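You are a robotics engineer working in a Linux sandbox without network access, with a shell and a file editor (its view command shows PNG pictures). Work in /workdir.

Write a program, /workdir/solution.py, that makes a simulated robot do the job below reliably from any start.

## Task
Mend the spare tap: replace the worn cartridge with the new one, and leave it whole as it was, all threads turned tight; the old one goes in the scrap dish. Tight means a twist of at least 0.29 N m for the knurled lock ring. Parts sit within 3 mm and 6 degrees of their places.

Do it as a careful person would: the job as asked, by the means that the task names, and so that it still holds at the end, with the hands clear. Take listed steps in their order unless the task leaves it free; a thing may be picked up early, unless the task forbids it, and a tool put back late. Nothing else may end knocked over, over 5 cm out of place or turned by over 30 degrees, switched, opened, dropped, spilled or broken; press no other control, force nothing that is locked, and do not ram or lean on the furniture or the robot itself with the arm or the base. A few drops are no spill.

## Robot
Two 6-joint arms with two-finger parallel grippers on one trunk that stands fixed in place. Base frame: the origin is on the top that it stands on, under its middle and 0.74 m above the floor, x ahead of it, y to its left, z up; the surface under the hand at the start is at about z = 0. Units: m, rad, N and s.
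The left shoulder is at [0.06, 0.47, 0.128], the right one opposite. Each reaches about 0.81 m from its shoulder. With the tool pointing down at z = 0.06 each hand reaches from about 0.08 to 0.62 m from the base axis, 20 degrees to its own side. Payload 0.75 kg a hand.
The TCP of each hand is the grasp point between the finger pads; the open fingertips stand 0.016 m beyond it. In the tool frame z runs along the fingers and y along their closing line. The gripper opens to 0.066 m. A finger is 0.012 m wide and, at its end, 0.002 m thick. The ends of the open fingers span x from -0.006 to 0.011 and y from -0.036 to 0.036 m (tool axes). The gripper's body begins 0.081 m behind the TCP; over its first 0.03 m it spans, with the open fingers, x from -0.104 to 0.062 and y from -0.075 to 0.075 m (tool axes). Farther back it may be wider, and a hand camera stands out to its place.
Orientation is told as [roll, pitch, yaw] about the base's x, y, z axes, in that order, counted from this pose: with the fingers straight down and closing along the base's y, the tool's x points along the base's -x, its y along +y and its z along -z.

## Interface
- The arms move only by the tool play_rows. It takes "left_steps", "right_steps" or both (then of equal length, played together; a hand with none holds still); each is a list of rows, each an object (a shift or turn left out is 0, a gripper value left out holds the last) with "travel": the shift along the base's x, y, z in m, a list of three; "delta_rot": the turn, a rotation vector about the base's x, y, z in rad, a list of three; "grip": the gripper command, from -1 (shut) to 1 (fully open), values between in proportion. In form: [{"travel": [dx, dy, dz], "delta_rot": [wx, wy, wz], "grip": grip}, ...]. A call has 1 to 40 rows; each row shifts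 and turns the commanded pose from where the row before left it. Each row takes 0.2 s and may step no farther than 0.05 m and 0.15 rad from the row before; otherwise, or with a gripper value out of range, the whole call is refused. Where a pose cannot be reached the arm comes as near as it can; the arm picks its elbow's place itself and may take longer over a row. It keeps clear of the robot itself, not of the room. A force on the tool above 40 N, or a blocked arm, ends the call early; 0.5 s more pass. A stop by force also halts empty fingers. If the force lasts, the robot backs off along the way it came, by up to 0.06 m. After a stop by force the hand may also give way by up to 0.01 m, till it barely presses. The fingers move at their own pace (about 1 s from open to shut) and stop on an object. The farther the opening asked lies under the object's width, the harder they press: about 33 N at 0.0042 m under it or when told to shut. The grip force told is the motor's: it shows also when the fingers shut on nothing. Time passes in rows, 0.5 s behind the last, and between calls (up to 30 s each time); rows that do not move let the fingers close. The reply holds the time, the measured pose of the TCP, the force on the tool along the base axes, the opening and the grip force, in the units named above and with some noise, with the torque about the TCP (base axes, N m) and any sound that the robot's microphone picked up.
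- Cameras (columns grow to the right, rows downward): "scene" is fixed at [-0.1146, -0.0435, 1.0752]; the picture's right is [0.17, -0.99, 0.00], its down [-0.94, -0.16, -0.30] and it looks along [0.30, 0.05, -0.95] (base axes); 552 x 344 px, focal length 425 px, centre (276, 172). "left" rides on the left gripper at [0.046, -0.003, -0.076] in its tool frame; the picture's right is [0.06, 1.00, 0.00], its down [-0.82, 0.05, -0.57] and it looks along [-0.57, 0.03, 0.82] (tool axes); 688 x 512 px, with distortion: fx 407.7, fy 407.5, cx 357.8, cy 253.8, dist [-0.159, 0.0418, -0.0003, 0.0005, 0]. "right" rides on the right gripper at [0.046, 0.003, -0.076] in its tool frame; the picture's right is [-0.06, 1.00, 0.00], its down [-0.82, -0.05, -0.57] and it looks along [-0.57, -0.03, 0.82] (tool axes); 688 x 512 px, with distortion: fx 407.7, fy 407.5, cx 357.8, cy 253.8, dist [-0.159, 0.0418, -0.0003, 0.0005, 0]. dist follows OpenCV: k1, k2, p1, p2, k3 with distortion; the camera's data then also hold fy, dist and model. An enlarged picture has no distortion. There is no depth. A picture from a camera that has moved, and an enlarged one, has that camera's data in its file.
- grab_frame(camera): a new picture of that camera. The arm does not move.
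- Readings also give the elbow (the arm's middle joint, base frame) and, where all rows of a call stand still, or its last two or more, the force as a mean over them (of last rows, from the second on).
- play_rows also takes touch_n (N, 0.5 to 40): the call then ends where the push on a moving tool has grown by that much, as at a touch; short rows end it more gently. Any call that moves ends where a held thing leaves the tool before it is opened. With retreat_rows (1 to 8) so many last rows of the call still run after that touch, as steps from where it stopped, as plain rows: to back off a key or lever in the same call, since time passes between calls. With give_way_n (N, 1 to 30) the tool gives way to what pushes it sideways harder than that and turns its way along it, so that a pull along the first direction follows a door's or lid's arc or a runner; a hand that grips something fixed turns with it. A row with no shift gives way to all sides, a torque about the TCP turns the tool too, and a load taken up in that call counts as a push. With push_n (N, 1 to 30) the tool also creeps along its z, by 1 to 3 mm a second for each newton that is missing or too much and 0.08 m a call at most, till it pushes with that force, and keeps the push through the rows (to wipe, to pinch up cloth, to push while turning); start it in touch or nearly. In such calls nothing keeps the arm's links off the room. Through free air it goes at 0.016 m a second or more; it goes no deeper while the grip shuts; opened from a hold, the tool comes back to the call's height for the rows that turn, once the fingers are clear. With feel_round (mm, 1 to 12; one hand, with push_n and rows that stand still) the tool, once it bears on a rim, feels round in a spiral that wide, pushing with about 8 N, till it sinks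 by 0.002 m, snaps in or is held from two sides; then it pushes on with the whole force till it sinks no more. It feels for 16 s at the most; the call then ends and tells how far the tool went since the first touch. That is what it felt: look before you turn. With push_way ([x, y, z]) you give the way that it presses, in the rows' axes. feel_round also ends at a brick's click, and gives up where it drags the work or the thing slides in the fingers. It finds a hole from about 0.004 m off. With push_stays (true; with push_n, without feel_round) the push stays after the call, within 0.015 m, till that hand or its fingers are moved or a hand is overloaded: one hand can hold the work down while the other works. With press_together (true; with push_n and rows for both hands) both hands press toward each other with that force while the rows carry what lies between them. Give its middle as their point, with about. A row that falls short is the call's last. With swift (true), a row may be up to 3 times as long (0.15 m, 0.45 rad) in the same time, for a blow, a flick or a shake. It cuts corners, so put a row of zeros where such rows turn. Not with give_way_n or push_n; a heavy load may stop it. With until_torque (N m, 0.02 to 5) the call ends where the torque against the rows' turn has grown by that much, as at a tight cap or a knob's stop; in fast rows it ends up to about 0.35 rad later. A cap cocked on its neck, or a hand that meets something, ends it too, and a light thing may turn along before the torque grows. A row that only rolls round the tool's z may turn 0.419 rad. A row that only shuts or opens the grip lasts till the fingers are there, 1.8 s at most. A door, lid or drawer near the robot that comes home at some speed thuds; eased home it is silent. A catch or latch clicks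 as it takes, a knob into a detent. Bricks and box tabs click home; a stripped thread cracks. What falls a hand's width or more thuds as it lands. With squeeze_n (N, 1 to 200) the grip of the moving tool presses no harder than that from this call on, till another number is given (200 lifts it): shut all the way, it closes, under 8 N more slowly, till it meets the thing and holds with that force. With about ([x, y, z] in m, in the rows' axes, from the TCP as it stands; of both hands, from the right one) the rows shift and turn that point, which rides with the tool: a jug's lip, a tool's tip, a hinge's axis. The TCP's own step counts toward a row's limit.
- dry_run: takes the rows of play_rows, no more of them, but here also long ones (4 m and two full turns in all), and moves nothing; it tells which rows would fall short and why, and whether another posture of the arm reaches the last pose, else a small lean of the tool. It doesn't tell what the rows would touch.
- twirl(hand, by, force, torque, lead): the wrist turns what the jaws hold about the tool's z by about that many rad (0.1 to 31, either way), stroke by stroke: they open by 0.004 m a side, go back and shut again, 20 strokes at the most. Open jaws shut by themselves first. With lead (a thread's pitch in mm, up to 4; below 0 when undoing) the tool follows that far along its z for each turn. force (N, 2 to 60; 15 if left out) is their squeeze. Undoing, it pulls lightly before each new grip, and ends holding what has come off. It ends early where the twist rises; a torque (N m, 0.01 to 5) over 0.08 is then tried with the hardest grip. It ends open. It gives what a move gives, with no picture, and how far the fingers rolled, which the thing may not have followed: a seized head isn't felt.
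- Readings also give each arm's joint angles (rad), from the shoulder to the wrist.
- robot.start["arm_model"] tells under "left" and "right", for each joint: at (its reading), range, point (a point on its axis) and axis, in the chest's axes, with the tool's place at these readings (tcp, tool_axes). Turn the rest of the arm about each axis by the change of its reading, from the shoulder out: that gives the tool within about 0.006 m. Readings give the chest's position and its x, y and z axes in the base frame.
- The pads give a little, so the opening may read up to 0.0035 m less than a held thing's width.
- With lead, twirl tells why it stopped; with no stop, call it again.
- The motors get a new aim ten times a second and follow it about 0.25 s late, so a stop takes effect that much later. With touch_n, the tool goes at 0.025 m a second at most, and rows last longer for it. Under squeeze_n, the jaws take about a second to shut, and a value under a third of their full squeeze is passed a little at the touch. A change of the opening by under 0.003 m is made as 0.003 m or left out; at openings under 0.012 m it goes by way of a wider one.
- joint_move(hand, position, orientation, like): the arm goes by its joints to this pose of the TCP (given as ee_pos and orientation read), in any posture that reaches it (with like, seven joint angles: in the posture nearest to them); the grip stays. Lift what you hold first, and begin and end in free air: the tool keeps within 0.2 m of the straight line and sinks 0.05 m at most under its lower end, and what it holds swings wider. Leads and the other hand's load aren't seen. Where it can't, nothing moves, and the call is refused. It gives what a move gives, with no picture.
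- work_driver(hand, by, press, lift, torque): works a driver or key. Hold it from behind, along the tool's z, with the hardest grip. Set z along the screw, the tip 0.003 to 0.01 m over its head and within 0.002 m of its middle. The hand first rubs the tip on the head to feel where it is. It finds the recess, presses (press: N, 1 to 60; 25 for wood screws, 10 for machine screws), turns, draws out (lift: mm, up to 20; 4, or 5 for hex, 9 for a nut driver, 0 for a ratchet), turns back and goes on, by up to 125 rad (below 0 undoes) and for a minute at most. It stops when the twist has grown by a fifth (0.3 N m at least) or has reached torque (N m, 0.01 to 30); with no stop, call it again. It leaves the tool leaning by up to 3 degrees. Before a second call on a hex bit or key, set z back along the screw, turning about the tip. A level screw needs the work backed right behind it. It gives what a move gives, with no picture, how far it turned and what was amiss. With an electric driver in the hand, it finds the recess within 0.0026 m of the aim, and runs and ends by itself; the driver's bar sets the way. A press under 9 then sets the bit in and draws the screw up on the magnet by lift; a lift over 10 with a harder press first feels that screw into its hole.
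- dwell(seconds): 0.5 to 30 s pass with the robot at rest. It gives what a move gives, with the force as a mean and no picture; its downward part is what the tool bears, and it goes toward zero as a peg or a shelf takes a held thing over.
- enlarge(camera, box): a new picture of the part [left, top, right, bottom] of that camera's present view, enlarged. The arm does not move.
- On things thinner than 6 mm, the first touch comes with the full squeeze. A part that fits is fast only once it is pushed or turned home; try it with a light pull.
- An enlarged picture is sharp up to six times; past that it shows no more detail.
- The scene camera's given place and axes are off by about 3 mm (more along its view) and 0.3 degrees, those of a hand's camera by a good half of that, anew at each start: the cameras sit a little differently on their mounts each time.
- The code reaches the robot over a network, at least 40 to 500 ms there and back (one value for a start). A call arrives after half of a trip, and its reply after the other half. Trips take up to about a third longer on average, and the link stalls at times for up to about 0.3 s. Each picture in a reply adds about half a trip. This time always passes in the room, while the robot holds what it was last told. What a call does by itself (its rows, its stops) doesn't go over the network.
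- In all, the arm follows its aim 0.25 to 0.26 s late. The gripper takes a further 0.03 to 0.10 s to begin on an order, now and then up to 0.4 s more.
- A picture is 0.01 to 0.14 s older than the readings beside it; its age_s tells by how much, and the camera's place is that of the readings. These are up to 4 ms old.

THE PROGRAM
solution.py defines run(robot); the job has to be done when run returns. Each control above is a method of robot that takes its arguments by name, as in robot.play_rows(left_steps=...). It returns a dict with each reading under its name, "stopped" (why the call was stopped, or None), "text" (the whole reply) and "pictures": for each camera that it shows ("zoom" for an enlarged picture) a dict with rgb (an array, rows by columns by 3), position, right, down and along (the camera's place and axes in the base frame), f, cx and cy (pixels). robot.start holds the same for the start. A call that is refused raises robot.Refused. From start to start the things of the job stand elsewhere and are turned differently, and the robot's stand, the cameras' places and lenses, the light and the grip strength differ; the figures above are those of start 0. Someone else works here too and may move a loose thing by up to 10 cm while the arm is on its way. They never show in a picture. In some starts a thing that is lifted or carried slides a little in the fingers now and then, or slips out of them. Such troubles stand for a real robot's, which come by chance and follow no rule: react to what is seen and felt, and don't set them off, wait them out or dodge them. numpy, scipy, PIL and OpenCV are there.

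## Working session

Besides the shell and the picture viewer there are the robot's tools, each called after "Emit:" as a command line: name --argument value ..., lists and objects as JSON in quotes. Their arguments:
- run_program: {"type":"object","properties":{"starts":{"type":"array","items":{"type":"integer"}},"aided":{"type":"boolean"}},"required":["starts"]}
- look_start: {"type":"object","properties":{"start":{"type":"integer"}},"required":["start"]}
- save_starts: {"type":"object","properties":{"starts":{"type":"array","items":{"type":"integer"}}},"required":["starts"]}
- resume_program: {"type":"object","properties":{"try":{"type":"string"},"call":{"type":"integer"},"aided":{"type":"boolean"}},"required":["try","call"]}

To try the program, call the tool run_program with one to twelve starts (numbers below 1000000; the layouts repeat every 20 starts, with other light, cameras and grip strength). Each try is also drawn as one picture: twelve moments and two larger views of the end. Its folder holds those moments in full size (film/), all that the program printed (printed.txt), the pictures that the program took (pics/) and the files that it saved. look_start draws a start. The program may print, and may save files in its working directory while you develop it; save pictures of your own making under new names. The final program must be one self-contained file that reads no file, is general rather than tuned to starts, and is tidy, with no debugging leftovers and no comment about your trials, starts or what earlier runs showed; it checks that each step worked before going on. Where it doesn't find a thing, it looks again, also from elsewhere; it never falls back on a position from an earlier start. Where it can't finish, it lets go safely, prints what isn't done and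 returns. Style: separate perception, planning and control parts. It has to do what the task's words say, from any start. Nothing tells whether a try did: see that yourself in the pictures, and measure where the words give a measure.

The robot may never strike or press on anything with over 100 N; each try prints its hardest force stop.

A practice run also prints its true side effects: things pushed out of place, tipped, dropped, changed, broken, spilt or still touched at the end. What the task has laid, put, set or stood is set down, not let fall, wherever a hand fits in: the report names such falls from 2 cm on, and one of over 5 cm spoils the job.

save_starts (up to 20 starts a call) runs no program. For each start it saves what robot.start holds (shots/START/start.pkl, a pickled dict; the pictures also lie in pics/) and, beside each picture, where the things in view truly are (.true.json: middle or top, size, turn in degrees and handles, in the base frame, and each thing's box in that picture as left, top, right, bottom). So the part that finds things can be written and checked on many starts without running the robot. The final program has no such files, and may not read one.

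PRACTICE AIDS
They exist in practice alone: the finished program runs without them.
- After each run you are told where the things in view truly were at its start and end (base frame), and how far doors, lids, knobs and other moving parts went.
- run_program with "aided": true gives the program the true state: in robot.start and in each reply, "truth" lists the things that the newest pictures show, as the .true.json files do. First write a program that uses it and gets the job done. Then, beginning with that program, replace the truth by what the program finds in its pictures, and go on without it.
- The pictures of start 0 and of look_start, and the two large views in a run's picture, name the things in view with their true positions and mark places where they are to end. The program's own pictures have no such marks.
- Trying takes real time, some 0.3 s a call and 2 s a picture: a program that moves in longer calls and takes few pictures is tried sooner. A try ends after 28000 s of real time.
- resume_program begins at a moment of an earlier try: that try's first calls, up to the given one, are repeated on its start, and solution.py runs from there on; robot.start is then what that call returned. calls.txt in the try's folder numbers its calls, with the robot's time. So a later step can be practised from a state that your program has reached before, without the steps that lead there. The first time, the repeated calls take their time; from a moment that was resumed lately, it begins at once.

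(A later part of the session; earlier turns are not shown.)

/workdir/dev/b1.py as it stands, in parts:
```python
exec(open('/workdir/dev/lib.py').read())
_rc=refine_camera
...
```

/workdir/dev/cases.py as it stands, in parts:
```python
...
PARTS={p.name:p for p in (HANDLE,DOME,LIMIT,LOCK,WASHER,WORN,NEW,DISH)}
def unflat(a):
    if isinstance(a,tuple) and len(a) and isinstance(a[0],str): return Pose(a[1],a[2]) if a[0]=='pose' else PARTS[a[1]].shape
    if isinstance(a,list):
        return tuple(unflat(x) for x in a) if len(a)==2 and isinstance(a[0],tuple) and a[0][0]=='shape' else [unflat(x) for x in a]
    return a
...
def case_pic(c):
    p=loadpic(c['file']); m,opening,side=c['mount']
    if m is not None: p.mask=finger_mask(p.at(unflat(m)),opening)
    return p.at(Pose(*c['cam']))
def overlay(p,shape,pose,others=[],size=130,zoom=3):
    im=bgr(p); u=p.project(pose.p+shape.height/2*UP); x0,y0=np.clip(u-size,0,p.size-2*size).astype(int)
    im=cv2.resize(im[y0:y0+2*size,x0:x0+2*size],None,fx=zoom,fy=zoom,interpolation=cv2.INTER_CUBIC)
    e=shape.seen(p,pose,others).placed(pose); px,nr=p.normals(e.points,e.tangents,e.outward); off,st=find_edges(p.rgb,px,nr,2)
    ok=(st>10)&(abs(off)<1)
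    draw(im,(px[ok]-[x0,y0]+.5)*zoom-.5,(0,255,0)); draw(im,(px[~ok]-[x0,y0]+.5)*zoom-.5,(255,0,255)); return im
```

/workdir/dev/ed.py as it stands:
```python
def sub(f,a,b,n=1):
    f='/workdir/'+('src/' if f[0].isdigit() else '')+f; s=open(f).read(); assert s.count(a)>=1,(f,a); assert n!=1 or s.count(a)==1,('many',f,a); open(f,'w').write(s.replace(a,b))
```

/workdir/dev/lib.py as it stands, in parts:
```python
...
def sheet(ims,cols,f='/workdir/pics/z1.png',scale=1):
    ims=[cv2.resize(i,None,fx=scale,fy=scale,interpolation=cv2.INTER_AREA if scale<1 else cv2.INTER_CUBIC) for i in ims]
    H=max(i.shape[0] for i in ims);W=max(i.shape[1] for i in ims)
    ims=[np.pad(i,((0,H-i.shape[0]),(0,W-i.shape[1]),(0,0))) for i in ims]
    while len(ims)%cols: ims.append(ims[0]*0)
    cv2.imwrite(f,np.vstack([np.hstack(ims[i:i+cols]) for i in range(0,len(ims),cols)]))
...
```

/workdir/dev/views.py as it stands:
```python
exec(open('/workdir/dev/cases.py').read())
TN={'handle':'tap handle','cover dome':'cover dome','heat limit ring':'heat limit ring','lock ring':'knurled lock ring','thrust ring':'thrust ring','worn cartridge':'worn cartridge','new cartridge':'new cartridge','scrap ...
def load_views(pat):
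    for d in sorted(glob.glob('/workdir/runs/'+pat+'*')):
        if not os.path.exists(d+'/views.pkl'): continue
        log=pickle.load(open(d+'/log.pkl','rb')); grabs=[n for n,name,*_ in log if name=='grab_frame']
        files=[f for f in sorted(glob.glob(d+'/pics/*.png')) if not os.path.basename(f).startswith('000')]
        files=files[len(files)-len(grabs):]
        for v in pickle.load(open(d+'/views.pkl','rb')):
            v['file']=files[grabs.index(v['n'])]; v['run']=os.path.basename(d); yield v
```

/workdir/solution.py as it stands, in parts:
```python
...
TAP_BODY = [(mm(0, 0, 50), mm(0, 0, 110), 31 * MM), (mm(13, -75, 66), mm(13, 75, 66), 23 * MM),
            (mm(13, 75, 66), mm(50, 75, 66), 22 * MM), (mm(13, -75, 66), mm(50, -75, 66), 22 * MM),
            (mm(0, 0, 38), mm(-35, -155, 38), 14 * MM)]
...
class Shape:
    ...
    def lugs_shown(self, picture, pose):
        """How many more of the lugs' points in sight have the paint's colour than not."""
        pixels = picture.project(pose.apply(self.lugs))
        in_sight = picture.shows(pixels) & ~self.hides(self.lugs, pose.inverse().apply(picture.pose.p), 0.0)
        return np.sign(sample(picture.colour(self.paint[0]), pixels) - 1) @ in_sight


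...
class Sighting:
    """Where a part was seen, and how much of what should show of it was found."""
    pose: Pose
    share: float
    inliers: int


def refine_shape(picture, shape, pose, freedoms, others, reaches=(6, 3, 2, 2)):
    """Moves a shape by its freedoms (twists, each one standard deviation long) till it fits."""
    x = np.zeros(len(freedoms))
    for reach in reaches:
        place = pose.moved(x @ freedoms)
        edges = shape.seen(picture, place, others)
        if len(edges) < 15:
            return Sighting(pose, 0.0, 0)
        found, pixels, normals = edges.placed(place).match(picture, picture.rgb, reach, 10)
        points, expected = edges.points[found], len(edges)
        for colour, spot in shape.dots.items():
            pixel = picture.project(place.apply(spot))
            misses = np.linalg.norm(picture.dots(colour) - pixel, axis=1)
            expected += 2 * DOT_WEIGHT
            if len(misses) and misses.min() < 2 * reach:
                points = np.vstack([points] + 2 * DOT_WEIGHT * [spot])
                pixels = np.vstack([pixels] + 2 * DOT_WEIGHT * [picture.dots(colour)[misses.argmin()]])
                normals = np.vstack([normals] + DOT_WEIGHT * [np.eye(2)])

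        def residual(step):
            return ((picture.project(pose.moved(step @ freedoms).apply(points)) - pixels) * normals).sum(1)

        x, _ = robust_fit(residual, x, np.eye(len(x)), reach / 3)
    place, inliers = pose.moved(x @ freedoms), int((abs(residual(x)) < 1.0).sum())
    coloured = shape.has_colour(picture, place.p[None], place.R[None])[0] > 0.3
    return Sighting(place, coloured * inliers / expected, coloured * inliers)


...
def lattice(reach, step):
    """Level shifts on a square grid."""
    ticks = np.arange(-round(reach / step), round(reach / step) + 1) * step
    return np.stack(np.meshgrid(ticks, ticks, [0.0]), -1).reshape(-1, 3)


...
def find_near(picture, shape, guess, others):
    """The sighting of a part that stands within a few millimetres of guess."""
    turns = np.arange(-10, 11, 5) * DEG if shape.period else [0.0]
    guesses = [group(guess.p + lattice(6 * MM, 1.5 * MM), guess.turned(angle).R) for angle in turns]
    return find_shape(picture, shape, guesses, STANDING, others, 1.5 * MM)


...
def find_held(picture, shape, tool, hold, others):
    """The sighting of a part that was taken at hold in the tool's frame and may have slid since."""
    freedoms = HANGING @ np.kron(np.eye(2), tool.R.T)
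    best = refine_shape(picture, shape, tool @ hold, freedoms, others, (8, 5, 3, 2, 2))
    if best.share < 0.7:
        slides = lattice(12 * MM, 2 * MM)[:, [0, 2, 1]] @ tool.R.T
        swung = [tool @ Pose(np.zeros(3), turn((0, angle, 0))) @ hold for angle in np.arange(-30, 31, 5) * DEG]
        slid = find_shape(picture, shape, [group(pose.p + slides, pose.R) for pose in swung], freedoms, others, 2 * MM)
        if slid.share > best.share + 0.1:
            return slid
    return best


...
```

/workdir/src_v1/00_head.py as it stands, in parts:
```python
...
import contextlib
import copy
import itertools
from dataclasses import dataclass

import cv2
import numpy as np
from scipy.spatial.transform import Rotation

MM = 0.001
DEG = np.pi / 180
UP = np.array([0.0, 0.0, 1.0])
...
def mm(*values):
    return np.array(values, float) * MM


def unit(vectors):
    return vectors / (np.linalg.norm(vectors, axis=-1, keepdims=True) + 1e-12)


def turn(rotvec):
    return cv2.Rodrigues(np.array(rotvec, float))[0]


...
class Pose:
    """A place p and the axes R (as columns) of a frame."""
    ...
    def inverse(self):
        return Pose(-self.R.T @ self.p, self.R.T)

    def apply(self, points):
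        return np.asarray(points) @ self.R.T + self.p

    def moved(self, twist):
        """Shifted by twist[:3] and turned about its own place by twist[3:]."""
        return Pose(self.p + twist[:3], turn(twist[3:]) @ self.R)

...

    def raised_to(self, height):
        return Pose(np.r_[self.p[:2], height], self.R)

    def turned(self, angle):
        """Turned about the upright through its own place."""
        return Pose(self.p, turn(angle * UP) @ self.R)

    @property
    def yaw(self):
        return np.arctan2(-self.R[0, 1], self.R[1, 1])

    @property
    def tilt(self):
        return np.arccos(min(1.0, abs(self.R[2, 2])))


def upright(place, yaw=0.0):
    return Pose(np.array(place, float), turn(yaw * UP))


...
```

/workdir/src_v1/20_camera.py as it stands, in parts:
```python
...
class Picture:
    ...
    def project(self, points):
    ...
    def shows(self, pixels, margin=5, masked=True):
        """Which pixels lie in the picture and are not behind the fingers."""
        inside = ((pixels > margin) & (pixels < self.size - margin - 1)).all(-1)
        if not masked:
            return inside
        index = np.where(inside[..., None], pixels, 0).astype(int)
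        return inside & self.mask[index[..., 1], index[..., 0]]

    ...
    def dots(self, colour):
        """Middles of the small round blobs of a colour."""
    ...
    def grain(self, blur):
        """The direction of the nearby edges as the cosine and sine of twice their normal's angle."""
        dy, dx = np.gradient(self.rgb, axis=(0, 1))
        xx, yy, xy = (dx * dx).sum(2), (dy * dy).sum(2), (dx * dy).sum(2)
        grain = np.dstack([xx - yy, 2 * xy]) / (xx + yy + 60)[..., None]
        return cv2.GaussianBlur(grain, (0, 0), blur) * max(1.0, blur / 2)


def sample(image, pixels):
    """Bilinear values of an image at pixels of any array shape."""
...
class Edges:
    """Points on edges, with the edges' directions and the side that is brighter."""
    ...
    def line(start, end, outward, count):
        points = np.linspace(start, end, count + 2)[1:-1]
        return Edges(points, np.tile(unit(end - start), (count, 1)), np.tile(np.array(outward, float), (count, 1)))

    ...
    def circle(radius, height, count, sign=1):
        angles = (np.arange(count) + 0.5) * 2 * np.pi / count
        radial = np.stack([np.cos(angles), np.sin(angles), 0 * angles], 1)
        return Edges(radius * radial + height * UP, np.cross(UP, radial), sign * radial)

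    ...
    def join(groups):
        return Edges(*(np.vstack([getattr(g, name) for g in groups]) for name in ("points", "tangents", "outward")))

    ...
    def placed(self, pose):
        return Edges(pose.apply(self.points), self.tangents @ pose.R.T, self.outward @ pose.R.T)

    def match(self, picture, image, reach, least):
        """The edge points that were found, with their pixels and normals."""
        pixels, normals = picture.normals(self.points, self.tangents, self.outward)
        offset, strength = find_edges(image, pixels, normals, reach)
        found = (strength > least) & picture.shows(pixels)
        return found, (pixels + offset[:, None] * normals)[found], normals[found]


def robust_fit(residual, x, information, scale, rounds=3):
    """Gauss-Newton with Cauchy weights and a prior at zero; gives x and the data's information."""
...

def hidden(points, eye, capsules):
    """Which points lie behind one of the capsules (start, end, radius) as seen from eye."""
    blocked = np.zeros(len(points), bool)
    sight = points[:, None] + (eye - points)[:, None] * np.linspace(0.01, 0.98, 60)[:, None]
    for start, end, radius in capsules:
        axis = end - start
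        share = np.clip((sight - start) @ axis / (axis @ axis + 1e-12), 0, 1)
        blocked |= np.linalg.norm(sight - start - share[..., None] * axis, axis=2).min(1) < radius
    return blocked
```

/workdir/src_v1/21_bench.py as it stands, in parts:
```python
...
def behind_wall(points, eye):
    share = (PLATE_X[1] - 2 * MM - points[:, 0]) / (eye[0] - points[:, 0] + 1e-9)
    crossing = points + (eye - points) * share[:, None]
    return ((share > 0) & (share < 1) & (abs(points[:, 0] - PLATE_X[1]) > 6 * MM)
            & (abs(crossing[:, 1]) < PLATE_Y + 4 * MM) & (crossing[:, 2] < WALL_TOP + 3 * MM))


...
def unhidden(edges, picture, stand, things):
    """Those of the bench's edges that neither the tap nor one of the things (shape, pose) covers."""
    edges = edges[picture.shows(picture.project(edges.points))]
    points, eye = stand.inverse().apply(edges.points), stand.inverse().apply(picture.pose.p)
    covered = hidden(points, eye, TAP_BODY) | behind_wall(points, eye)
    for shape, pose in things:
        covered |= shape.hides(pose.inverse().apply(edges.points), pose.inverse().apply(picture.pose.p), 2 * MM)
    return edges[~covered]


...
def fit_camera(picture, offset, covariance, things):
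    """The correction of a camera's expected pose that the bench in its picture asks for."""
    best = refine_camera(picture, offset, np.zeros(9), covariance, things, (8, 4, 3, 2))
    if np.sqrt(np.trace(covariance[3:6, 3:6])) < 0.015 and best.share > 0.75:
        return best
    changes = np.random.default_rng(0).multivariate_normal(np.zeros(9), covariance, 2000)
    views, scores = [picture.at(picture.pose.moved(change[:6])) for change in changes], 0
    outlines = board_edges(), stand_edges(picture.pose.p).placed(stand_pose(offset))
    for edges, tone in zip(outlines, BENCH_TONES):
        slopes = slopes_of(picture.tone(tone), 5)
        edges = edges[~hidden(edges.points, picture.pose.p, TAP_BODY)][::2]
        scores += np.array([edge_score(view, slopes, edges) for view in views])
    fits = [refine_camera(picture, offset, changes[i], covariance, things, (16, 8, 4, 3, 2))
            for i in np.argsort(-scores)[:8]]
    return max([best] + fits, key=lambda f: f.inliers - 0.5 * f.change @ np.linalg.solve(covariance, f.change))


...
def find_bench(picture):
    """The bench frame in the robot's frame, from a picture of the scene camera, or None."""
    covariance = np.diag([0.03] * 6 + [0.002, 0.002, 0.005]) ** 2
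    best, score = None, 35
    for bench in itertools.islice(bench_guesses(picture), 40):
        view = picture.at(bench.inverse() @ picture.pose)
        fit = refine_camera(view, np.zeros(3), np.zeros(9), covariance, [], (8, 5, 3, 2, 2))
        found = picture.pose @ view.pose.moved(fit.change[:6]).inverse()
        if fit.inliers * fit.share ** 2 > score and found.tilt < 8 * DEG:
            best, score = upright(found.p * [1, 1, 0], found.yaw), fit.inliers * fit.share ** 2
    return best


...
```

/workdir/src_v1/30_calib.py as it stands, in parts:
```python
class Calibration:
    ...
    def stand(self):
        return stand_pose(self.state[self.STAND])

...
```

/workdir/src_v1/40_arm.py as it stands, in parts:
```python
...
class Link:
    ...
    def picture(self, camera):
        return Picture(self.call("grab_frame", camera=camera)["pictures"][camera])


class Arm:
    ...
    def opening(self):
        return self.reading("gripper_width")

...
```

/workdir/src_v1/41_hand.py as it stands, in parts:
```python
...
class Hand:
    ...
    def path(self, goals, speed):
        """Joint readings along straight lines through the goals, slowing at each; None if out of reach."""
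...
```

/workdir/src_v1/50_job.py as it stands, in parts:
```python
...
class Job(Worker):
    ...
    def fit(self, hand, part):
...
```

```bash
cd /workdir && cat > src/10_model.py <<'E'
# =============================================================================
# Shapes of the bench and the hand
# =============================================================================

BOARD_TOP = 9 * MM
BOARD_X, BOARD_Y = mm(-115.1, 84.8), 335.4 * MM
PLATE_X, PLATE_Y, PLATE_TOP = mm(-55.1, 70), 109.5 * MM, 16.4 * MM
WALL_FRONT, WALL_TOP = 64.6 * MM, 108.6 * MM
BODY_DOTS = {"red": mm(12, 60, 86.9), "blue": mm(12, -60, 86.9)}

# A finger at full opening, in the tool frame: three edges at its tip with their free sides.
FULL_OPENING = 66 * MM
FINGER_REACH = 16 * MM
FINGER_EDGES = ((mm(8.15, 34.5, 16.1), mm(10.55, 39.8, 4.1), (1, 0, 1)),
                (mm(6.7, 33, 16.1), mm(-1.9, 33, 16.1), (0, -1, 0)),
                (mm(-1.9, 33, 16.1), mm(-8.7, 34.8, -4.9), (-0.3, -1, 0)))
# Corners of two convex pieces that cover a finger and its carriage in the hand's picture.
FINGER_HULLS = (mm((8, 33, 17), (8, 36, 17), (-3, 33, 17), (-22, 34, -40), (20, 66, -44), (0, 66, -44)),
                mm((20, 37, -44), (20, 66, -44), (-22, 34, -40), (10, 66, -62), (-22, 34, -62)))
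# Cuts through a finger: z, then from and to which x, and from and to which y beyond half the opening.
FINGER_CUTS = mm((-75, -20, 20, 8, 28), (-50, -26, 28, 6, 28), (-5, -9, 12, 2, 10), (16, -3, 8, 0, 2))
# The gripper's rail, camera, motor, bracket and wrist: from and to which x, y and z.
HAND_BOXES = mm(((-21, 21), (-77, 77), (-100, -75)), ((20, 62), (-12, 12), (-95, -72)),
                ((-40, 14), (-30, 30), (-137, -100)), ((-112, -40), (-26, 26), (-138, -97)),
                ((-37, 37), (-37, 37), (-230, -137)))


def ground_under(places):
    """The height of the stand's plate, the board or the table at each place."""
    x, y = places[..., 0], abs(places[..., 1])
    return np.select([(x > PLATE_X[0]) & (x < PLATE_X[1]) & (y < PLATE_Y),
                      (x > BOARD_X[0]) & (x < BOARD_X[1]) & (y < BOARD_Y)], [PLATE_TOP, BOARD_TOP], 0.0)


def surroundings(places):
    """The height to stay above at each place, for the leaflet behind the board and the basket beside it."""
    x, y = places[..., 0], places[..., 1]
    leaflet = np.clip((x - 100 * MM) / np.tan(20 * DEG), 0, 265 * MM) * (abs(y) < 305 * MM)
    return np.maximum(leaflet, 100 * MM * (y < -385 * MM) * (x > 40 * MM))


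E
cat > src/22_shape.py <<'E'
class Solid:
    """A cylinder or a cut-off cone between two points, with one radius or two; all are given in mm."""

    def __init__(self, start, end, *radii):
        self.ends, self.radii = mm(start, end), mm(radii[0], radii[-1])
        self.length = np.linalg.norm(self.ends[1] - self.ends[0])
        self.axis = unit(self.ends[1] - self.ends[0])

    def split(self, vectors):
        """The vectors' lengths along the axis, and their parts across it."""
        along = vectors @ self.axis
        return along, vectors - np.multiply.outer(along, self.axis)

    def hides(self, points, eye, margin):
        (height, out), (rise, way) = self.split(points - self.ends[0]), self.split(eye - points + 1e-9)
        enter, leave = np.sort((np.array([[-margin], [self.length + margin]]) - height) / rise, axis=0).clip(0, 1)
        closest = np.clip(-(out * way).sum(1) / (way * way).sum(1), enter, leave)
        return (leave > enter) & (np.linalg.norm(out + closest[:, None] * way, axis=1) < self.radii.min() + margin)

    def flanks(self, eye):
        """The two lines along which its side turns away from eye."""
        height, out = self.split(eye - self.ends[0])
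        cosine = (self.radii[0] + (self.radii[1] - self.radii[0]) * height / self.length) / np.linalg.norm(out)
        normals = [turn(side * np.arccos(cosine) * self.axis) @ unit(out) for side in (1, -1) if abs(cosine) < 1]
        return [Edges.line(*self.ends + np.outer(self.radii, n), n, int(self.length * 400) + 1) for n in normals]

    def points(self, step):
        """Points that fill it, about step apart."""
        def shares(length):
            return np.linspace(0, 1, int(length / step) + 2)

        across = unit(np.cross(self.axis, (1.0, 0.01, 0.0)))
        spokes = [turn(2 * np.pi * share * self.axis) @ across for share in shares(2 * np.pi * self.radii.max())]
        disc = np.multiply.outer(shares(self.radii.max()), spokes).reshape(-1, 3)
        return np.vstack([self.ends[0] + share * self.length * self.axis + np.interp(share, (0, 1), self.radii) * disc
                          for share in shares(self.length)])


class Shape:
    """A thing's look in its own frame: z is its axis, the origin lies at its foot.

    Its solids hide what lies behind them. rims are circles (radius, height) and lines
    pairs of points that show as edges; low_rims show only from the side or from below.
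    dots are coloured spots, paint is a colour with points that have it, and lugs are
    more such points that tell the part from itself turned crosswise. period is the turn
    after which it looks the same, 0 for a round part. rests are the ways in which it lies
    still: its direction that then points down, and the lean from which it settles so.
    """

    def __init__(self, solids=(), rims=(), lines=(), low_rims=(), dots=None, paint=None, lugs=None, period=0.0,
                 rests=(((0, 0, -1), 0),)):
        self.solids, self.dots, self.paint, self.lugs, self.period = solids, dots or {}, paint, lugs, period
        self.downs, self.leeways = unit(np.array([down for down, _ in rests])), np.radians([lean for _, lean in rests])
        self.rims, self.low_rims = ([Edges.circle(radius, height, int(radius * 2400) + 12) for radius, height in circles]
                                    for circles in (rims, low_rims))
        self.lines = [Edges.line(a, b, np.cross(b - a, (0.1, 0.2, 1)), int(np.linalg.norm(b - a) * 400) + 2)
                      for a, b in lines]
        self.points = np.vstack([solid.points(3 * MM) for solid in solids] + [line.points for line in self.lines])
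        self.corners = self.points[ConvexHull(self.points, qhull_options="Qt").vertices]
        self.middle = (self.points.min(0) + self.points.max(0)) * UP / 2

    def hides(self, points, pose, eye, margin=-0.3 * MM):
        """Which points lie in or behind the solids, grown by margin, when the shape is at pose."""
        back, blocked = pose.inverse(), np.zeros(len(points), bool)
        for solid in self.solids:
            blocked |= solid.hides(back.apply(points), back.apply(eye), margin)
        return blocked

    def edges_from(self, pose, eye):
        """The edges that face eye when the shape is at pose."""
        eye, groups = pose.inverse().apply(eye), self.rims + self.lines
        if unit(eye)[2] < 0.55 and self.solids:
            flanks = Edges.join([flank for solid in self.solids for flank in solid.flanks(eye)] + [groups[0][:0]])
            groups += self.low_rims + [flanks[~self.hides(2 * flanks.points - eye, ORIGIN, eye)]]
        edges = Edges.join(groups)
        return edges[~self.hides(edges.points, ORIGIN, eye)]

    def dots_from(self, pose, eye):
        return self.dots if unit(pose.inverse().apply(eye))[2] > 0.3 else {}

    def seen(self, picture, pose, others):
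        """The edges that show when the part is at pose among other (shape, pose) pairs."""
        edges = self.edges_from(pose, picture.pose.p)
        points = pose.apply(edges.points)
        return edges[picture.shows(picture.project(points)) & ~covered(points, picture.pose.p, others)]

    def has_colour(self, picture, places, axes):
        """The share of the paint's points that have its colour, for each of many places."""
        if self.paint is None:
            return np.ones(len(places))
        colour, points = self.paint
        pixels = picture.project(points @ axes.T + places[:, None])
        shown = picture.shows(pixels)
        return ((sample(picture.colour(colour), pixels) > 1) & shown).sum(1) / np.maximum(shown.sum(1), 1)

    def lugs_shown(self, picture, pose):
        """How many more of the lugs' points in sight have the paint's colour than not."""
        points = pose.apply(self.lugs)
        pixels = picture.project(points)
        in_sight = picture.shows(pixels) & ~self.hides(points, pose, picture.pose.p, 0.0)
        return np.sign(sample(picture.colour(self.paint[0]), pixels) - 1) @ in_sight

    def nearest_rest(self, downs):
        """For each of its directions that might point down, the nearest rest and the angle to that."""
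        if self.period < 2 * np.pi:
            downs = np.stack([np.hypot(downs[:, 0], downs[:, 1]), 0 * downs[:, 1], downs[:, 2]], 1)
        angles = np.arccos(np.clip(downs @ self.downs.T, -1, 1))
        return angles.argmin(1), angles.min(1)

    def on_ground(self, axes):
        """Its pose with these axes when it touches the level 0 with its middle over the origin."""
        return Pose(np.r_[-(axes @ self.middle)[:2], -(self.corners @ axes[2]).min()], axes)


def covered(points, eye, things, margin=-0.3 * MM):
    """Which points lie in or behind any of the things (shape, pose)."""
    return np.any([shape.hides(points, pose, eye, margin) for shape, pose in things] + [points[:, 0] > np.inf], axis=0)


@dataclass
class Sighting:
    """Where a part was seen, and how much of what should show of it was found."""
    pose: Pose = None
    share: float = 0.0
    inliers: int = 0

    @property
    def merit(self):
        return self.share * min(self.inliers / 50, 1.0)


DOT_WEIGHT = 6


def refine_shape(picture, shape, pose, freedoms, others, reaches=(10, 6, 3, 2, 2)):
    """Moves a shape by its freedoms (twists, each one standard deviation long) till it fits."""
    x = np.zeros(len(freedoms))
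    for reach in reaches:
        place = pose.moved(x @ freedoms)
        edges = shape.seen(picture, place, others)
        if len(edges) < 15:
            return Sighting(pose)
        found, pixels, normals = edges.placed(place).match(picture, picture.rgb, reach, 10)
        points, expected = edges.points[found], len(edges)
        for colour, spot in shape.dots_from(place, picture.pose.p).items():
            misses = np.linalg.norm(picture.dots(colour) - picture.project(place.apply(spot)), axis=1)
            expected += 2 * DOT_WEIGHT
            if len(misses) and misses.min() < 2 * reach:
                points = np.vstack([points] + 2 * DOT_WEIGHT * [spot])
                pixels = np.vstack([pixels] + 2 * DOT_WEIGHT * [picture.dots(colour)[misses.argmin()]])
                normals = np.vstack([normals] + DOT_WEIGHT * [np.eye(2)])

        def residual(step):
            return ((picture.project(pose.moved(step @ freedoms).apply(points)) - pixels) * normals).sum(1)

        x, _ = robust_fit(residual, x, np.eye(len(x)), reach / 3)
    place, inliers = pose.moved(x @ freedoms), int((abs(residual(x)) < 1.0).sum())
    coloured = shape.has_colour(picture, place.p[None], place.R)[0] > 0.3
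    return Sighting(place, coloured * inliers / expected, coloured * inliers)


def score_places(picture, shape, places, axes, blur):
    """How well the shape's edges follow those of the picture, for each of many nearby places."""
    middle = Pose(places.mean(0), axes)
    edges = shape.edges_from(middle, picture.pose.p)[::2]
    points = edges.points @ axes.T + places[:, None]
    pixels = picture.project(points)
    along = unit(picture.project(points + 1e-4 * edges.tangents @ axes.T) - pixels)
    doubled = np.stack([along[..., 1] ** 2 - along[..., 0] ** 2, -2 * along[..., 0] * along[..., 1]], -1)
    shown = picture.shows(pixels)
    scores = ((sample(picture.grain(blur), pixels) * doubled).sum(-1) * shown).sum(1)
    scores /= np.maximum(shown.sum(1), 0.6 * len(edges))
    for colour, spot in shape.dots_from(middle, picture.pose.p).items():
        misses = np.linalg.norm(picture.project(axes @ spot + places)[:, None] - picture.dots(colour), axis=2)
        scores += 0.3 * np.exp(-0.5 * (misses.min(1, initial=1e3) / (3 * blur)) ** 2)
    return scores


def find_shape(picture, shape, guesses, freedoms, others, step):
    """The best fit of a shape from guesses: pairs of axes and of places that lie about step apart."""
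    ranked = []
    for axes, places in guesses:
        places = places[picture.shows(picture.project(places), -60, masked=False)]
        places = places[shape.has_colour(picture, places, axes) > 0.25]
        if len(places):
            blur = 0.5 * step * picture.focal[0] / np.linalg.norm(places.mean(0) - picture.pose.p)
            scores = score_places(picture, shape, places, axes, int(np.clip(round(blur), 1, 8)))
            ranked += [(scores[i], Pose(places[i], axes)) for i in np.argsort(-scores)[:4 if len(guesses) < 9 else 1]]
    ranked.sort(key=lambda entry: -entry[0])
    fits = [refine_shape(picture, shape, pose, freedoms, others) for _, pose in ranked[:8 if len(guesses) < 9 else 20]]
    best = max(fits, key=lambda fit: fit.merit, default=Sighting())
    if shape.lugs is not None and best.share:
        crosswise = best.pose @ upright((0, 0, 0), np.pi / 2)
        if shape.lugs_shown(picture, crosswise) > shape.lugs_shown(picture, best.pose):
            return refine_shape(picture, shape, crosswise, freedoms, others, (6, 3, 2, 2))
    return best


def lattice(reach, step):
    """Level shifts on a square grid."""
    ticks = np.arange(-round(reach / step), round(reach / step) + 1) * step
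    return np.stack(np.meshgrid(ticks, ticks, [0.0]), -1).reshape(-1, 3)


def spins(period, step):
    """Turns about the upright, a step apart, that fill a period."""
    return [turn(angle * UP) for angle in np.arange(0, period or step, step)]


STANDING = np.diag([3 * MM, 3 * MM, 0.3 * MM, 0.3 * DEG, 0.3 * DEG, 5 * DEG])
LOOSE = np.diag([3 * MM, 3 * MM, 2 * MM, 4 * DEG, 4 * DEG, 5 * DEG])
HANGING = np.diag([2 * MM, 0.5 * MM, 2 * MM, 0.5 * DEG, 3 * DEG, 2 * DEG])    # in the tool's axes
LEANS = [turn(lean) for lean in lattice(24 * DEG, 12 * DEG) if np.linalg.norm(lean) < 28 * DEG]


def find_standing(picture, shape, guess, others):
    """The sighting of a part that stands within a few millimetres of guess."""
    turns = np.arange(-10, 11, 5) * DEG if shape.period else [0.0]
    guesses = [(guess.turned(angle).R, guess.p + lattice(6 * MM, 1.5 * MM)) for angle in turns]
    return find_shape(picture, shape, guesses, STANDING, others, 1.5 * MM)


def find_askew(picture, shape, guess, others):
    """The sighting of a part that lies about as at guess, but may lean."""
    middles = guess.apply(shape.middle) + lattice(8 * MM, 2 * MM)
    guesses = [(lean @ guess.R, middles - lean @ guess.R @ shape.middle) for lean in LEANS]
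    return find_shape(picture, shape, guesses, LOOSE, others, 2 * MM)


def find_threaded(picture, shape, foot, others):
    """The sighting of a part that is caught on an upright pin, anywhere from foot to 45 mm above it."""
    middles = np.vstack([foot + shape.middle + rise * UP + lattice(6 * MM, 3 * MM) for rise in np.arange(0, 46, 4) * MM])
    guesses = [(lean @ spin, middles - lean @ shape.middle) for lean in LEANS for spin in spins(shape.period, 12 * DEG)]
    return find_shape(picture, shape, guesses, LOOSE, others, 3 * MM)


def find_lying(picture, shape, down, around, reach, others):
    """The sighting of a part that lies with its direction down on the ground, within reach of a place."""
    tiles = [around * [1, 1, 0] + tile + lattice(32 * MM, 4 * MM) for tile in lattice(reach, 68 * MM)]
    for tile in tiles:
        tile[:, 2] = ground_under(tile)
    tiles = [tile[~covered(tile + shape.middle, picture.pose.p, others) & (surroundings(tile) == 0)] for tile in tiles]
    lying = shape.on_ground(Rotation.align_vectors([-UP], [down])[0].as_matrix())
    turns = spins(shape.period if abs(down[2]) == 1 else 2 * np.pi, 12 * DEG)
    guesses = [(spin @ lying.R, tile + spin @ lying.p) for spin in turns for tile in tiles]
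    return find_shape(picture, shape, guesses, LOOSE, others, 4 * MM)


def find_held(picture, shape, tool, hold, others):
    """The sighting of a part that was taken at hold in the tool's frame and may have slid since."""
    freedoms = HANGING @ np.kron(np.eye(2), tool.R.T)
    best = refine_shape(picture, shape, tool @ hold, freedoms, others, (8, 5, 3, 2, 2))
    if best.share < 0.7:
        slides = lattice(12 * MM, 2 * MM)[:, [0, 2, 1]] @ tool.R.T
        swung = [tool @ Pose(np.zeros(3), turn((0, angle, 0))) @ hold for angle in np.arange(-30, 31, 5) * DEG]
        slid = find_shape(picture, shape, [(pose.R, pose.p + slides) for pose in swung], freedoms, others, 2 * MM)
        if slid.share > best.share + 0.1:
            return slid
    return best


E
cat > src/23_parts.py <<'E'
def lathe(*outline):
    """The solids of a turned body, from points (radius, height) of its outline in mm."""
    return [Solid((0, 0, low), (0, 0, high), r, s) for (r, low), (s, high) in zip(outline, outline[1:]) if high > low]


def ring_of(radius, height):
    return Edges.circle(radius * MM, height * MM, 8).points


def square(half, height, gap=0.0):
    """The four sides of a level square, each short of the corners by gap."""
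    return [mm((half, gap - half, height), (half, half - gap, height)) @ spin.T for spin in spins(2 * np.pi, np.pi / 2)]


def cartridge_shape(**colours):
    lug = mm((17.6, -3, 29), (20.4, -3, 29), (20.4, 3, 29), (17.6, 3, 29))
    lugs = [lug[i:i + 2] @ turn(side * np.pi / 2 * UP).T for i in range(3) for side in (1, -1)]
    return Shape(lathe((17.5, 0), (17.5, 34.2), (10.6, 34.2), (10.6, 54.4), (5, 54.4), (5, 74.7)),
                 mm((17.5, 34.2), (10.6, 54.4), (17.5, 0), (10.7, 35)),
                 square(5, 74.7) + [mm((x, y, 55), (x, y, 74.7)) for x in (-5, 5) for y in (-5, 5)] + lugs,
                 period=np.pi, rests=((FOOT, 12), (SIDE, 15)), **colours)


FOOT, SIDE, HEAD = (0, 0, -1), (1, 0, 0), (0, 0, 1)
HANDLE_SHAPE = Shape(lathe((22, 0), (22, 10), (20.5, 19.5), (18.3, 23.3))
                     + [Solid((-21, y, 17.5), (-88.5, y, 28.3), 4.2, 3.3) for y in (-6.3, 0, 6.3)], mm((18.3, 23.3)),
                     [mm((-22, y, 21.6), (-86, y, 31.6)) for y in (-8, 8)] + [mm((-88.2, -8, 31.6), (-88.2, 8, 31.6))],
                     mm((22, 0)), dots={"red": mm(-6.2, 4, 24.8), "blue": mm(-6.2, -4, 24.8)}, period=2 * np.pi,
                     rests=((FOOT, 38), ((-0.13, 0.95, 0.29), 16), ((-0.13, -0.95, 0.29), 16), (HEAD, 30)))
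DOME_SHAPE = Shape(lathe((29.6, 0), (29.6, 37.1), (27, 40)), mm((27, 40), (9, 40), (29.6, 37.1)),
                   low_rims=mm((29.6, 0), (27.2, 0)), paint=("grey", ring_of(18, 30)),
                   rests=((FOOT, 30), (SIDE, 18), (HEAD, 25)))
LOCK_SHAPE = Shape(lathe((26, 0), (26, 19.5), (24.85, 21)), mm((24.85, 21), (11.2, 21), (26, -0.3)),
                   low_rims=mm((22, -0.3)), paint=("yellow", ring_of(22, 12)), rests=((FOOT, 40), (SIDE, 8), (HEAD, 35)))
LIMIT_SHAPE = Shape(lathe((16, 0), (16, 9)), mm((15.85, 9), (11.8, 9), (16.1, 0.2)), low_rims=mm((11.8, 0)),
                    paint=("red", ring_of(13.8, 6)), rests=((FOOT, 45), (SIDE, 0)))
WASHER_SHAPE = Shape(lathe((18.5, 0), (18.5, 5)), mm((18.5, 5), (11.8, 5), (18.6, 0)), low_rims=mm((11.8, 0)),
                     paint=("grey", ring_of(15, 4)), rests=((FOOT, 45),))
WORN_SHAPE = cartridge_shape()
NEW_SHAPE = cartridge_shape(paint=("blue", ring_of(14, 30)),
                            lugs=mm(*itertools.product((-2, 0, 2), (-19.7, -19, 19, 19.7), [28.5])))
DISH_SHAPE = Shape([Solid((0, 0, 0), (0, 0, 3), 40)], lines=square(47.6, 25, 10) + square(45.5, 24.4, 10),
                   paint=("yellow", ring_of(30, 4)), period=np.pi / 2)
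TAP_SHAPE = Shape(lathe((31, 16), (31, 108.5), (23, 108.5), (23, 119.5))
                  + [Solid((13, -95, 66), (13, 95, 66), 22), Solid((0, 0, 38), (-38, -168, 38), 13)]
                  + [Solid((13, y, 66), (56, y, 66), 21) for y in (-75, 75)]
                  + [Solid((56, y, 66), (64, y, 66), 30) for y in (-75, 75)])
PEG_SHAPE = Shape([Solid((0, 0, 9), (0, 0, 28), 9), Solid((0, -18, 13), (0, 18, 13), 4.5)])
PEGS = mm((45, 215, 0), (45, 285, 0))


E
python3 - <<'E'
import sys; sys.path.insert(0,'/workdir/dev')
from ed import sub
sub('00_head.py','import copy\nimport itertools\nfrom dataclasses import dataclass\n','import copy\nimport functools\nimport itertools\nfrom dataclasses import dataclass, replace\n')
sub('00_head.py','from scipy.spatial.transform','from scipy.spatial import ConvexHull\nfrom scipy.spatial.transform')
sub('00_head.py','''    @property
    def tilt(self):
        return np.arccos(min(1.0, abs(self.R[2, 2])))

''','''    @property
    def tilt(self):
        """The angle between its z and the upright."""
        return np.arccos(np.clip(self.R[2, 2], -1, 1))


ORIGIN = Pose(np.zeros(3), np.eye(3))

''')
s=open('/workdir/src/20_camera.py').read(); i=s.index('def hidden('); open('/workdir/src/20_camera.py','w').write(s[:i])
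sub('21_bench.py','''    """Those of the bench's edges that neither the tap nor one of the things (shape, pose) covers."""
    edges = edges[picture.shows(picture.project(edges.points))]
    points, eye = stand.inverse().apply(edges.points), stand.inverse().apply(picture.pose.p)
    covered = hidden(points, eye, TAP_BODY) | behind_wall(points, eye)
    for shape, pose in things:
        covered |= shape.hides(pose.inverse().apply(edges.points), pose.inverse().apply(picture.pose.p), 2 * MM)
    return edges[~covered]
''','''    """Those of the bench's edges that neither the stand's wall nor one of the things (shape, pose) covers."""
    edges, eye = edges[picture.shows(picture.project(edges.points))], picture.pose.p
    walled = behind_wall(stand.inverse().apply(edges.points), stand.inverse().apply(eye))
    return edges[~walled & ~covered(edges.points, eye, things, 2 * MM)]
''')
sub('21_bench.py','edges[~hidden(edges.points, picture.pose.p, TAP_BODY)][::2]','edges[~covered(edges.points, picture.pose.p, things)][::2]')
sub('21_bench.py','covariance, [], (8, 5, 3, 2, 2))','covariance, [(TAP_SHAPE, ORIGIN)], (8, 5, 3, 2, 2))')
E
cat dev/ed.py dev/b1.py; sed -i 's/ORIGIN/TRUE0/g' dev/harness.py dev/drop.py; grep -n "tilt" src/*.py | grep -v "def tilt"
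```

```text
def sub(f,a,b,n=1):
    f='/workdir/'+('src/' if f[0].isdigit() else '')+f; s=open(f).read(); assert s.count(a)>=1,(f,a); assert n!=1 or s.count(a)==1,('many',f,a); open(f,'w').write(s.replace(a,b))
exec(open('/workdir/dev/lib.py').read())
_rc=refine_camera
LOG=[]
def refine_camera(*a):
    r=_rc(*a); LOG.append((round(r.inliers*r.share**2),len(LOG),r.inliers,round(r.share,2))); return r
def tb(f):
    T=json.load(open(f[:-3]+'true.json')); T=T if isinstance(T,list) else T.get('things',T)
    return {t['name']:t for t in T}
def crop(f,box):
    d=rawpic(f); x0,y0,x1,y1=box; d['rgb']=d['rgb'][y0:y1,x0:x1]; d['cx']-=x0; d['cy']-=y0; return Picture(d)
for n in map(int,sys.argv[2:]):
    f=f'shots/{n}/pics/000_scene.png'; p=loadpic(f); T=tb(f); c=np.array(T['cover dome']['centre'])*[1,1,0]
    u=p.project(c+[0,0,0.05]).astype(int)
    boxes=[(0,0,552,344)]
    if sys.argv[1]=='crop': boxes=[(max(u[0]-40,0),0,552,344),(0,0,u[0]+40,344),(0,0,552,min(344,u[1]+40))]
    for box in boxes:
        p=crop(f,box); LOG.clear(); t0=time.time(); b=find_bench(p)
        print(n,None if b is None else ((b.p-c)[:2]*1000,round(float(np.degrees(b.yaw)),1)),sorted(LOG)[::-1][:3],round(time.time()-t0,1))
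src/21_bench.py:163:        if fit.inliers * fit.share ** 2 > score and found.tilt < 8 * DEG:
src/41_hand.py:37:            turning = abs(self.unwound(goal) - self.unwound(start)) + abs(goal.tilt - start.tilt)
```

```bash
cd /workdir && cat > dev/v2.py <<'E'
exec(open('/workdir/dev/views.py').read())
CEN={'handle':mm(-33,0,15.8),'cover dome':mm(0,0,20),'heat limit ring':mm(0,0,4.5),'lock ring':mm(0,0,10.5),'thrust ring':mm(0,0,2.5),'worn cartridge':mm(0,0,37.3),'new cartridge':mm(0,0,37.3)}
res=[]
for v in load_views(sys.argv[1]):
    p=case_pic(v); stand=unflat(v['stand'])
    for name in CEN:
        if len(sys.argv)>2 and not any(a in name for a in sys.argv[2:]): continue
        t=v['truth'].get(TN[name]); part=PARTS[name]
        c=None if t is None else np.array(t['centre'])-v['origin']
        if c is not None and np.linalg.norm(c[:2])<0.045 and c[2]>0.1: 
            if t['tilt']<3: continue
        others=[(TAP_SHAPE,stand)]
        t0=time.time()
        S=[find_lying(p,part.shape,d,p.pose.p,0.28,others) for d in part.shape.downs]
        if c is not None and c[2]>0.1: S.append(find_threaded(p,part.shape,stand.apply(part.seat*UP),others))
        def err(s): return 999 if s.pose is None or c is None else np.linalg.norm(s.pose.apply(CEN[name])-c)*1000
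        k=int(np.argmax([s.merit for s in S])); s=S[k]
        vis=c is not None and p.shows(p.project(c)[None],15)[0] and not covered(c[None],p.pose.p,others)[0]
        print(v['run'][4:],v['n'],name[:8],'VIS' if vis else '-  ',None if c is None else np.round(c*1000).astype(int),t and t['tilt'],'|',' '.join(f'{x.share:.2f}/{x.inliers}/{err(x):.0f}' for x in S),'| tilt',s.pose and round(np.degrees(s.pose.tilt)),f'{time.time()-t0:.0f}s',flush=True)
        res.append((v['run'],v['n'],name,vis,[(x.share,x.inliers,err(x),x.pose and (x.pose.p,x.pose.R)) for x in S],t))
pickle.dump(res,open('/tmp/v2_%s.pkl'%'_'.join(sys.argv[1:]),'wb'))
E
export OMP_NUM_THREADS=1; (timeout 550 python3 dev/v2.py 037 handle > /tmp/a.txt 2>&1 &) ; timeout 550 python3 dev/v2.py 037 dome lock > /tmp/b.txt 2>&1; sleep 5; grep -c . /tmp/a.txt /tmp/b.txt; grep -e VIS -e Error -e File /tmp/a.txt /tmp/b.txt -h
```

```text
/tmp/a.txt:15
/tmp/b.txt:64
start0 18 handle VIS [-35   1 167] 13 | 0.65/51/292 0.87/225/226 0.75/63/234 0.67/63/182 0.74/81/4 | tilt 110 42s
start0 49 handle VIS [-51 113  26] 180 | 0.58/45/350 0.64/76/344 0.81/54/351 0.53/93/419 | tilt 87 37s
start0 51 handle VIS [-51 113  26] 180 | 0.41/43/300 0.62/203/333 0.64/126/402 0.62/55/364 | tilt 108 39s
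start0 55 handle VIS [-51 113  26] 180 | 0.30/38/63 0.78/116/95 0.74/73/239 0.64/55/256 | tilt 113 34s
start0 60 handle VIS [-51 113  26] 180 | 0.48/68/78 0.80/52/48 0.77/120/65 0.96/78/37 | tilt 175 41s
start0 62 handle VIS [-51 113  26] 180 | 0.49/41/27 0.64/191/192 0.68/64/176 0.84/128/8 | tilt 177 32s
start0 66 handle VIS [-51 113  26] 180 | 0.41/56/12 0.75/165/183 0.67/55/154 0.83/98/5 | tilt 167 31s
start0 44 cover do VIS [ -4  -5 147] 20 | 0.15/13/120 0.91/112/116 0.31/20/119 0.89/155/1 | tilt 100 13s
start0 51 cover do VIS [ -4  -5 147] 20 | 0.27/51/218 0.91/163/108 0.28/63/213 0.89/159/5 | tilt 102 10s
start0 55 cover do VIS [ -4  -5 147] 20 | 0.46/41/251 0.91/165/111 0.20/28/118 0.89/170/2 | tilt 101 12s
start0 62 cover do VIS [ -4  -5 147] 20 | 0.28/53/171 0.75/169/120 0.35/51/172 0.77/183/4 | tilt 20 11s
start0 66 cover do VIS [ -4  -5 147] 20 | 0.29/48/151 0.76/161/112 0.20/26/121 0.82/194/3 | tilt 21 16s
start11 148 cover do VIS [ 24 247  35] 166 | 0.23/19/286 0.97/161/277 0.36/19/285 | tilt 100 14s
start11 155 cover do VIS [ 24 247  35] 166 | 0.26/50/423 0.88/162/280 0.28/64/421 | tilt 101 8s
start11 159 cover do VIS [ 24 247  35] 166 | 0.18/27/237 0.90/166/291 0.29/36/289 | tilt 100 12s
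start11 164 cover do VIS [ 24 247  35] 166 | 0.53/102/8 0.48/131/13 0.56/129/8 | tilt 177 14s
start11 166 cover do VIS [ 24 247  35] 166 | 0.53/75/7 0.74/161/224 0.64/82/6 | tilt 101 17s
start11 168 cover do VIS [ 24 247  35] 166 | 0.66/68/14 0.71/196/58 0.65/104/5 | tilt 84 14s
start11 172 cover do VIS [ 24 247  35] 166 | 0.64/122/8 0.53/145/8 0.52/120/8 | tilt 8 16s
start2 110 cover do VIS [-21 133  33] 9 | 0.35/36/245 0.94/165/161 0.37/26/170 | tilt 100 15s
start2 121 cover do VIS [-21 133  33] 9 | 0.83/115/10 0.91/166/149 0.27/32/258 | tilt 101 10s
```

```bash
cd /workdir && pkill -f v2.py; cat > dev/v3.py <<'E'
exec(open('/workdir/dev/views.py').read())
V={(v['run'][9:],v['n']):v for v in load_views('037')}
ims=[]
for r,n,name,k in [('0',18,'handle',1),('0',60,'handle',3),('0',60,'handle',1),('0',62,'handle',3),('0',55,'handle',1),('11',148,'cover dome',1),('11',168,'cover dome',1),('11',166,'cover dome',2),('2',121,'cover dome',0)]:
    v=V[r,n]; p=case_pic(v); sh=PARTS[name].shape; others=[(TAP_SHAPE,unflat(v['stand']))]
    s=find_lying(p,sh,sh.downs[k],p.pose.p,0.28,others); print(r,n,name,round(s.share,2),s.inliers,s.pose.p*1000,'low',s.pose.apply(sh.corners)[:,2].min()*1000)
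    ims.append(overlay(p,sh,s.pose,others,130,2))
sheet(ims,3)
E
OMP_NUM_THREADS=1 python3 dev/v3.py 2>&1 | tail -12
```

```text
0 18 handle 0.87 225 [110.17 -72.27  30.21] low 4.300713699945783
Traceback (most recent call last):
  File "/workdir/dev/v3.py", line 7, in <module>
    ims.append(overlay(p,sh,s.pose,others,130,2))
               ~~~~~~~^^^^^^^^^^^^^^^^^^^^^^^^^^
  File "<string>", line 27, in overlay
AttributeError: 'Shape' object has no attribute 'height'
```

```bash
cd /workdir && sed -i 's/pose.p+shape.height\/2\*UP/pose.apply(shape.points.mean(0))/' dev/cases.py && OMP_NUM_THREADS=1 python3 dev/v3.py 2>&1 | tail -12
```

```text
0 18 handle 0.87 225 [110.17 -72.27  30.21] low 4.300713699945783
0 60 handle 0.96 78 [-109.45  148.53   44.87] low 7.078476176364555
0 60 handle 0.8 52 [-109.05  170.83   36.42] low 3.3521322004365013
0 62 handle 0.84 128 [-19.07 107.9   46.6 ] low 18.8428629017454
0 55 handle 0.78 116 [-122.81    9.12   38.48] low 8.531967543855531
11 148 cover dome 0.97 161 [-49.6  -24.24  46.82] low 11.117805968854803
11 168 cover dome 0.71 196 [ 88.16 210.29  41.64] low 12.224952743531567
11 166 cover dome 0.64 82 [ 22.42 247.84  49.3 ] low 7.424300329149321
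2 121 cover dome 0.83 115 [-20.58 138.02   8.25] low 3.638984271324826
```

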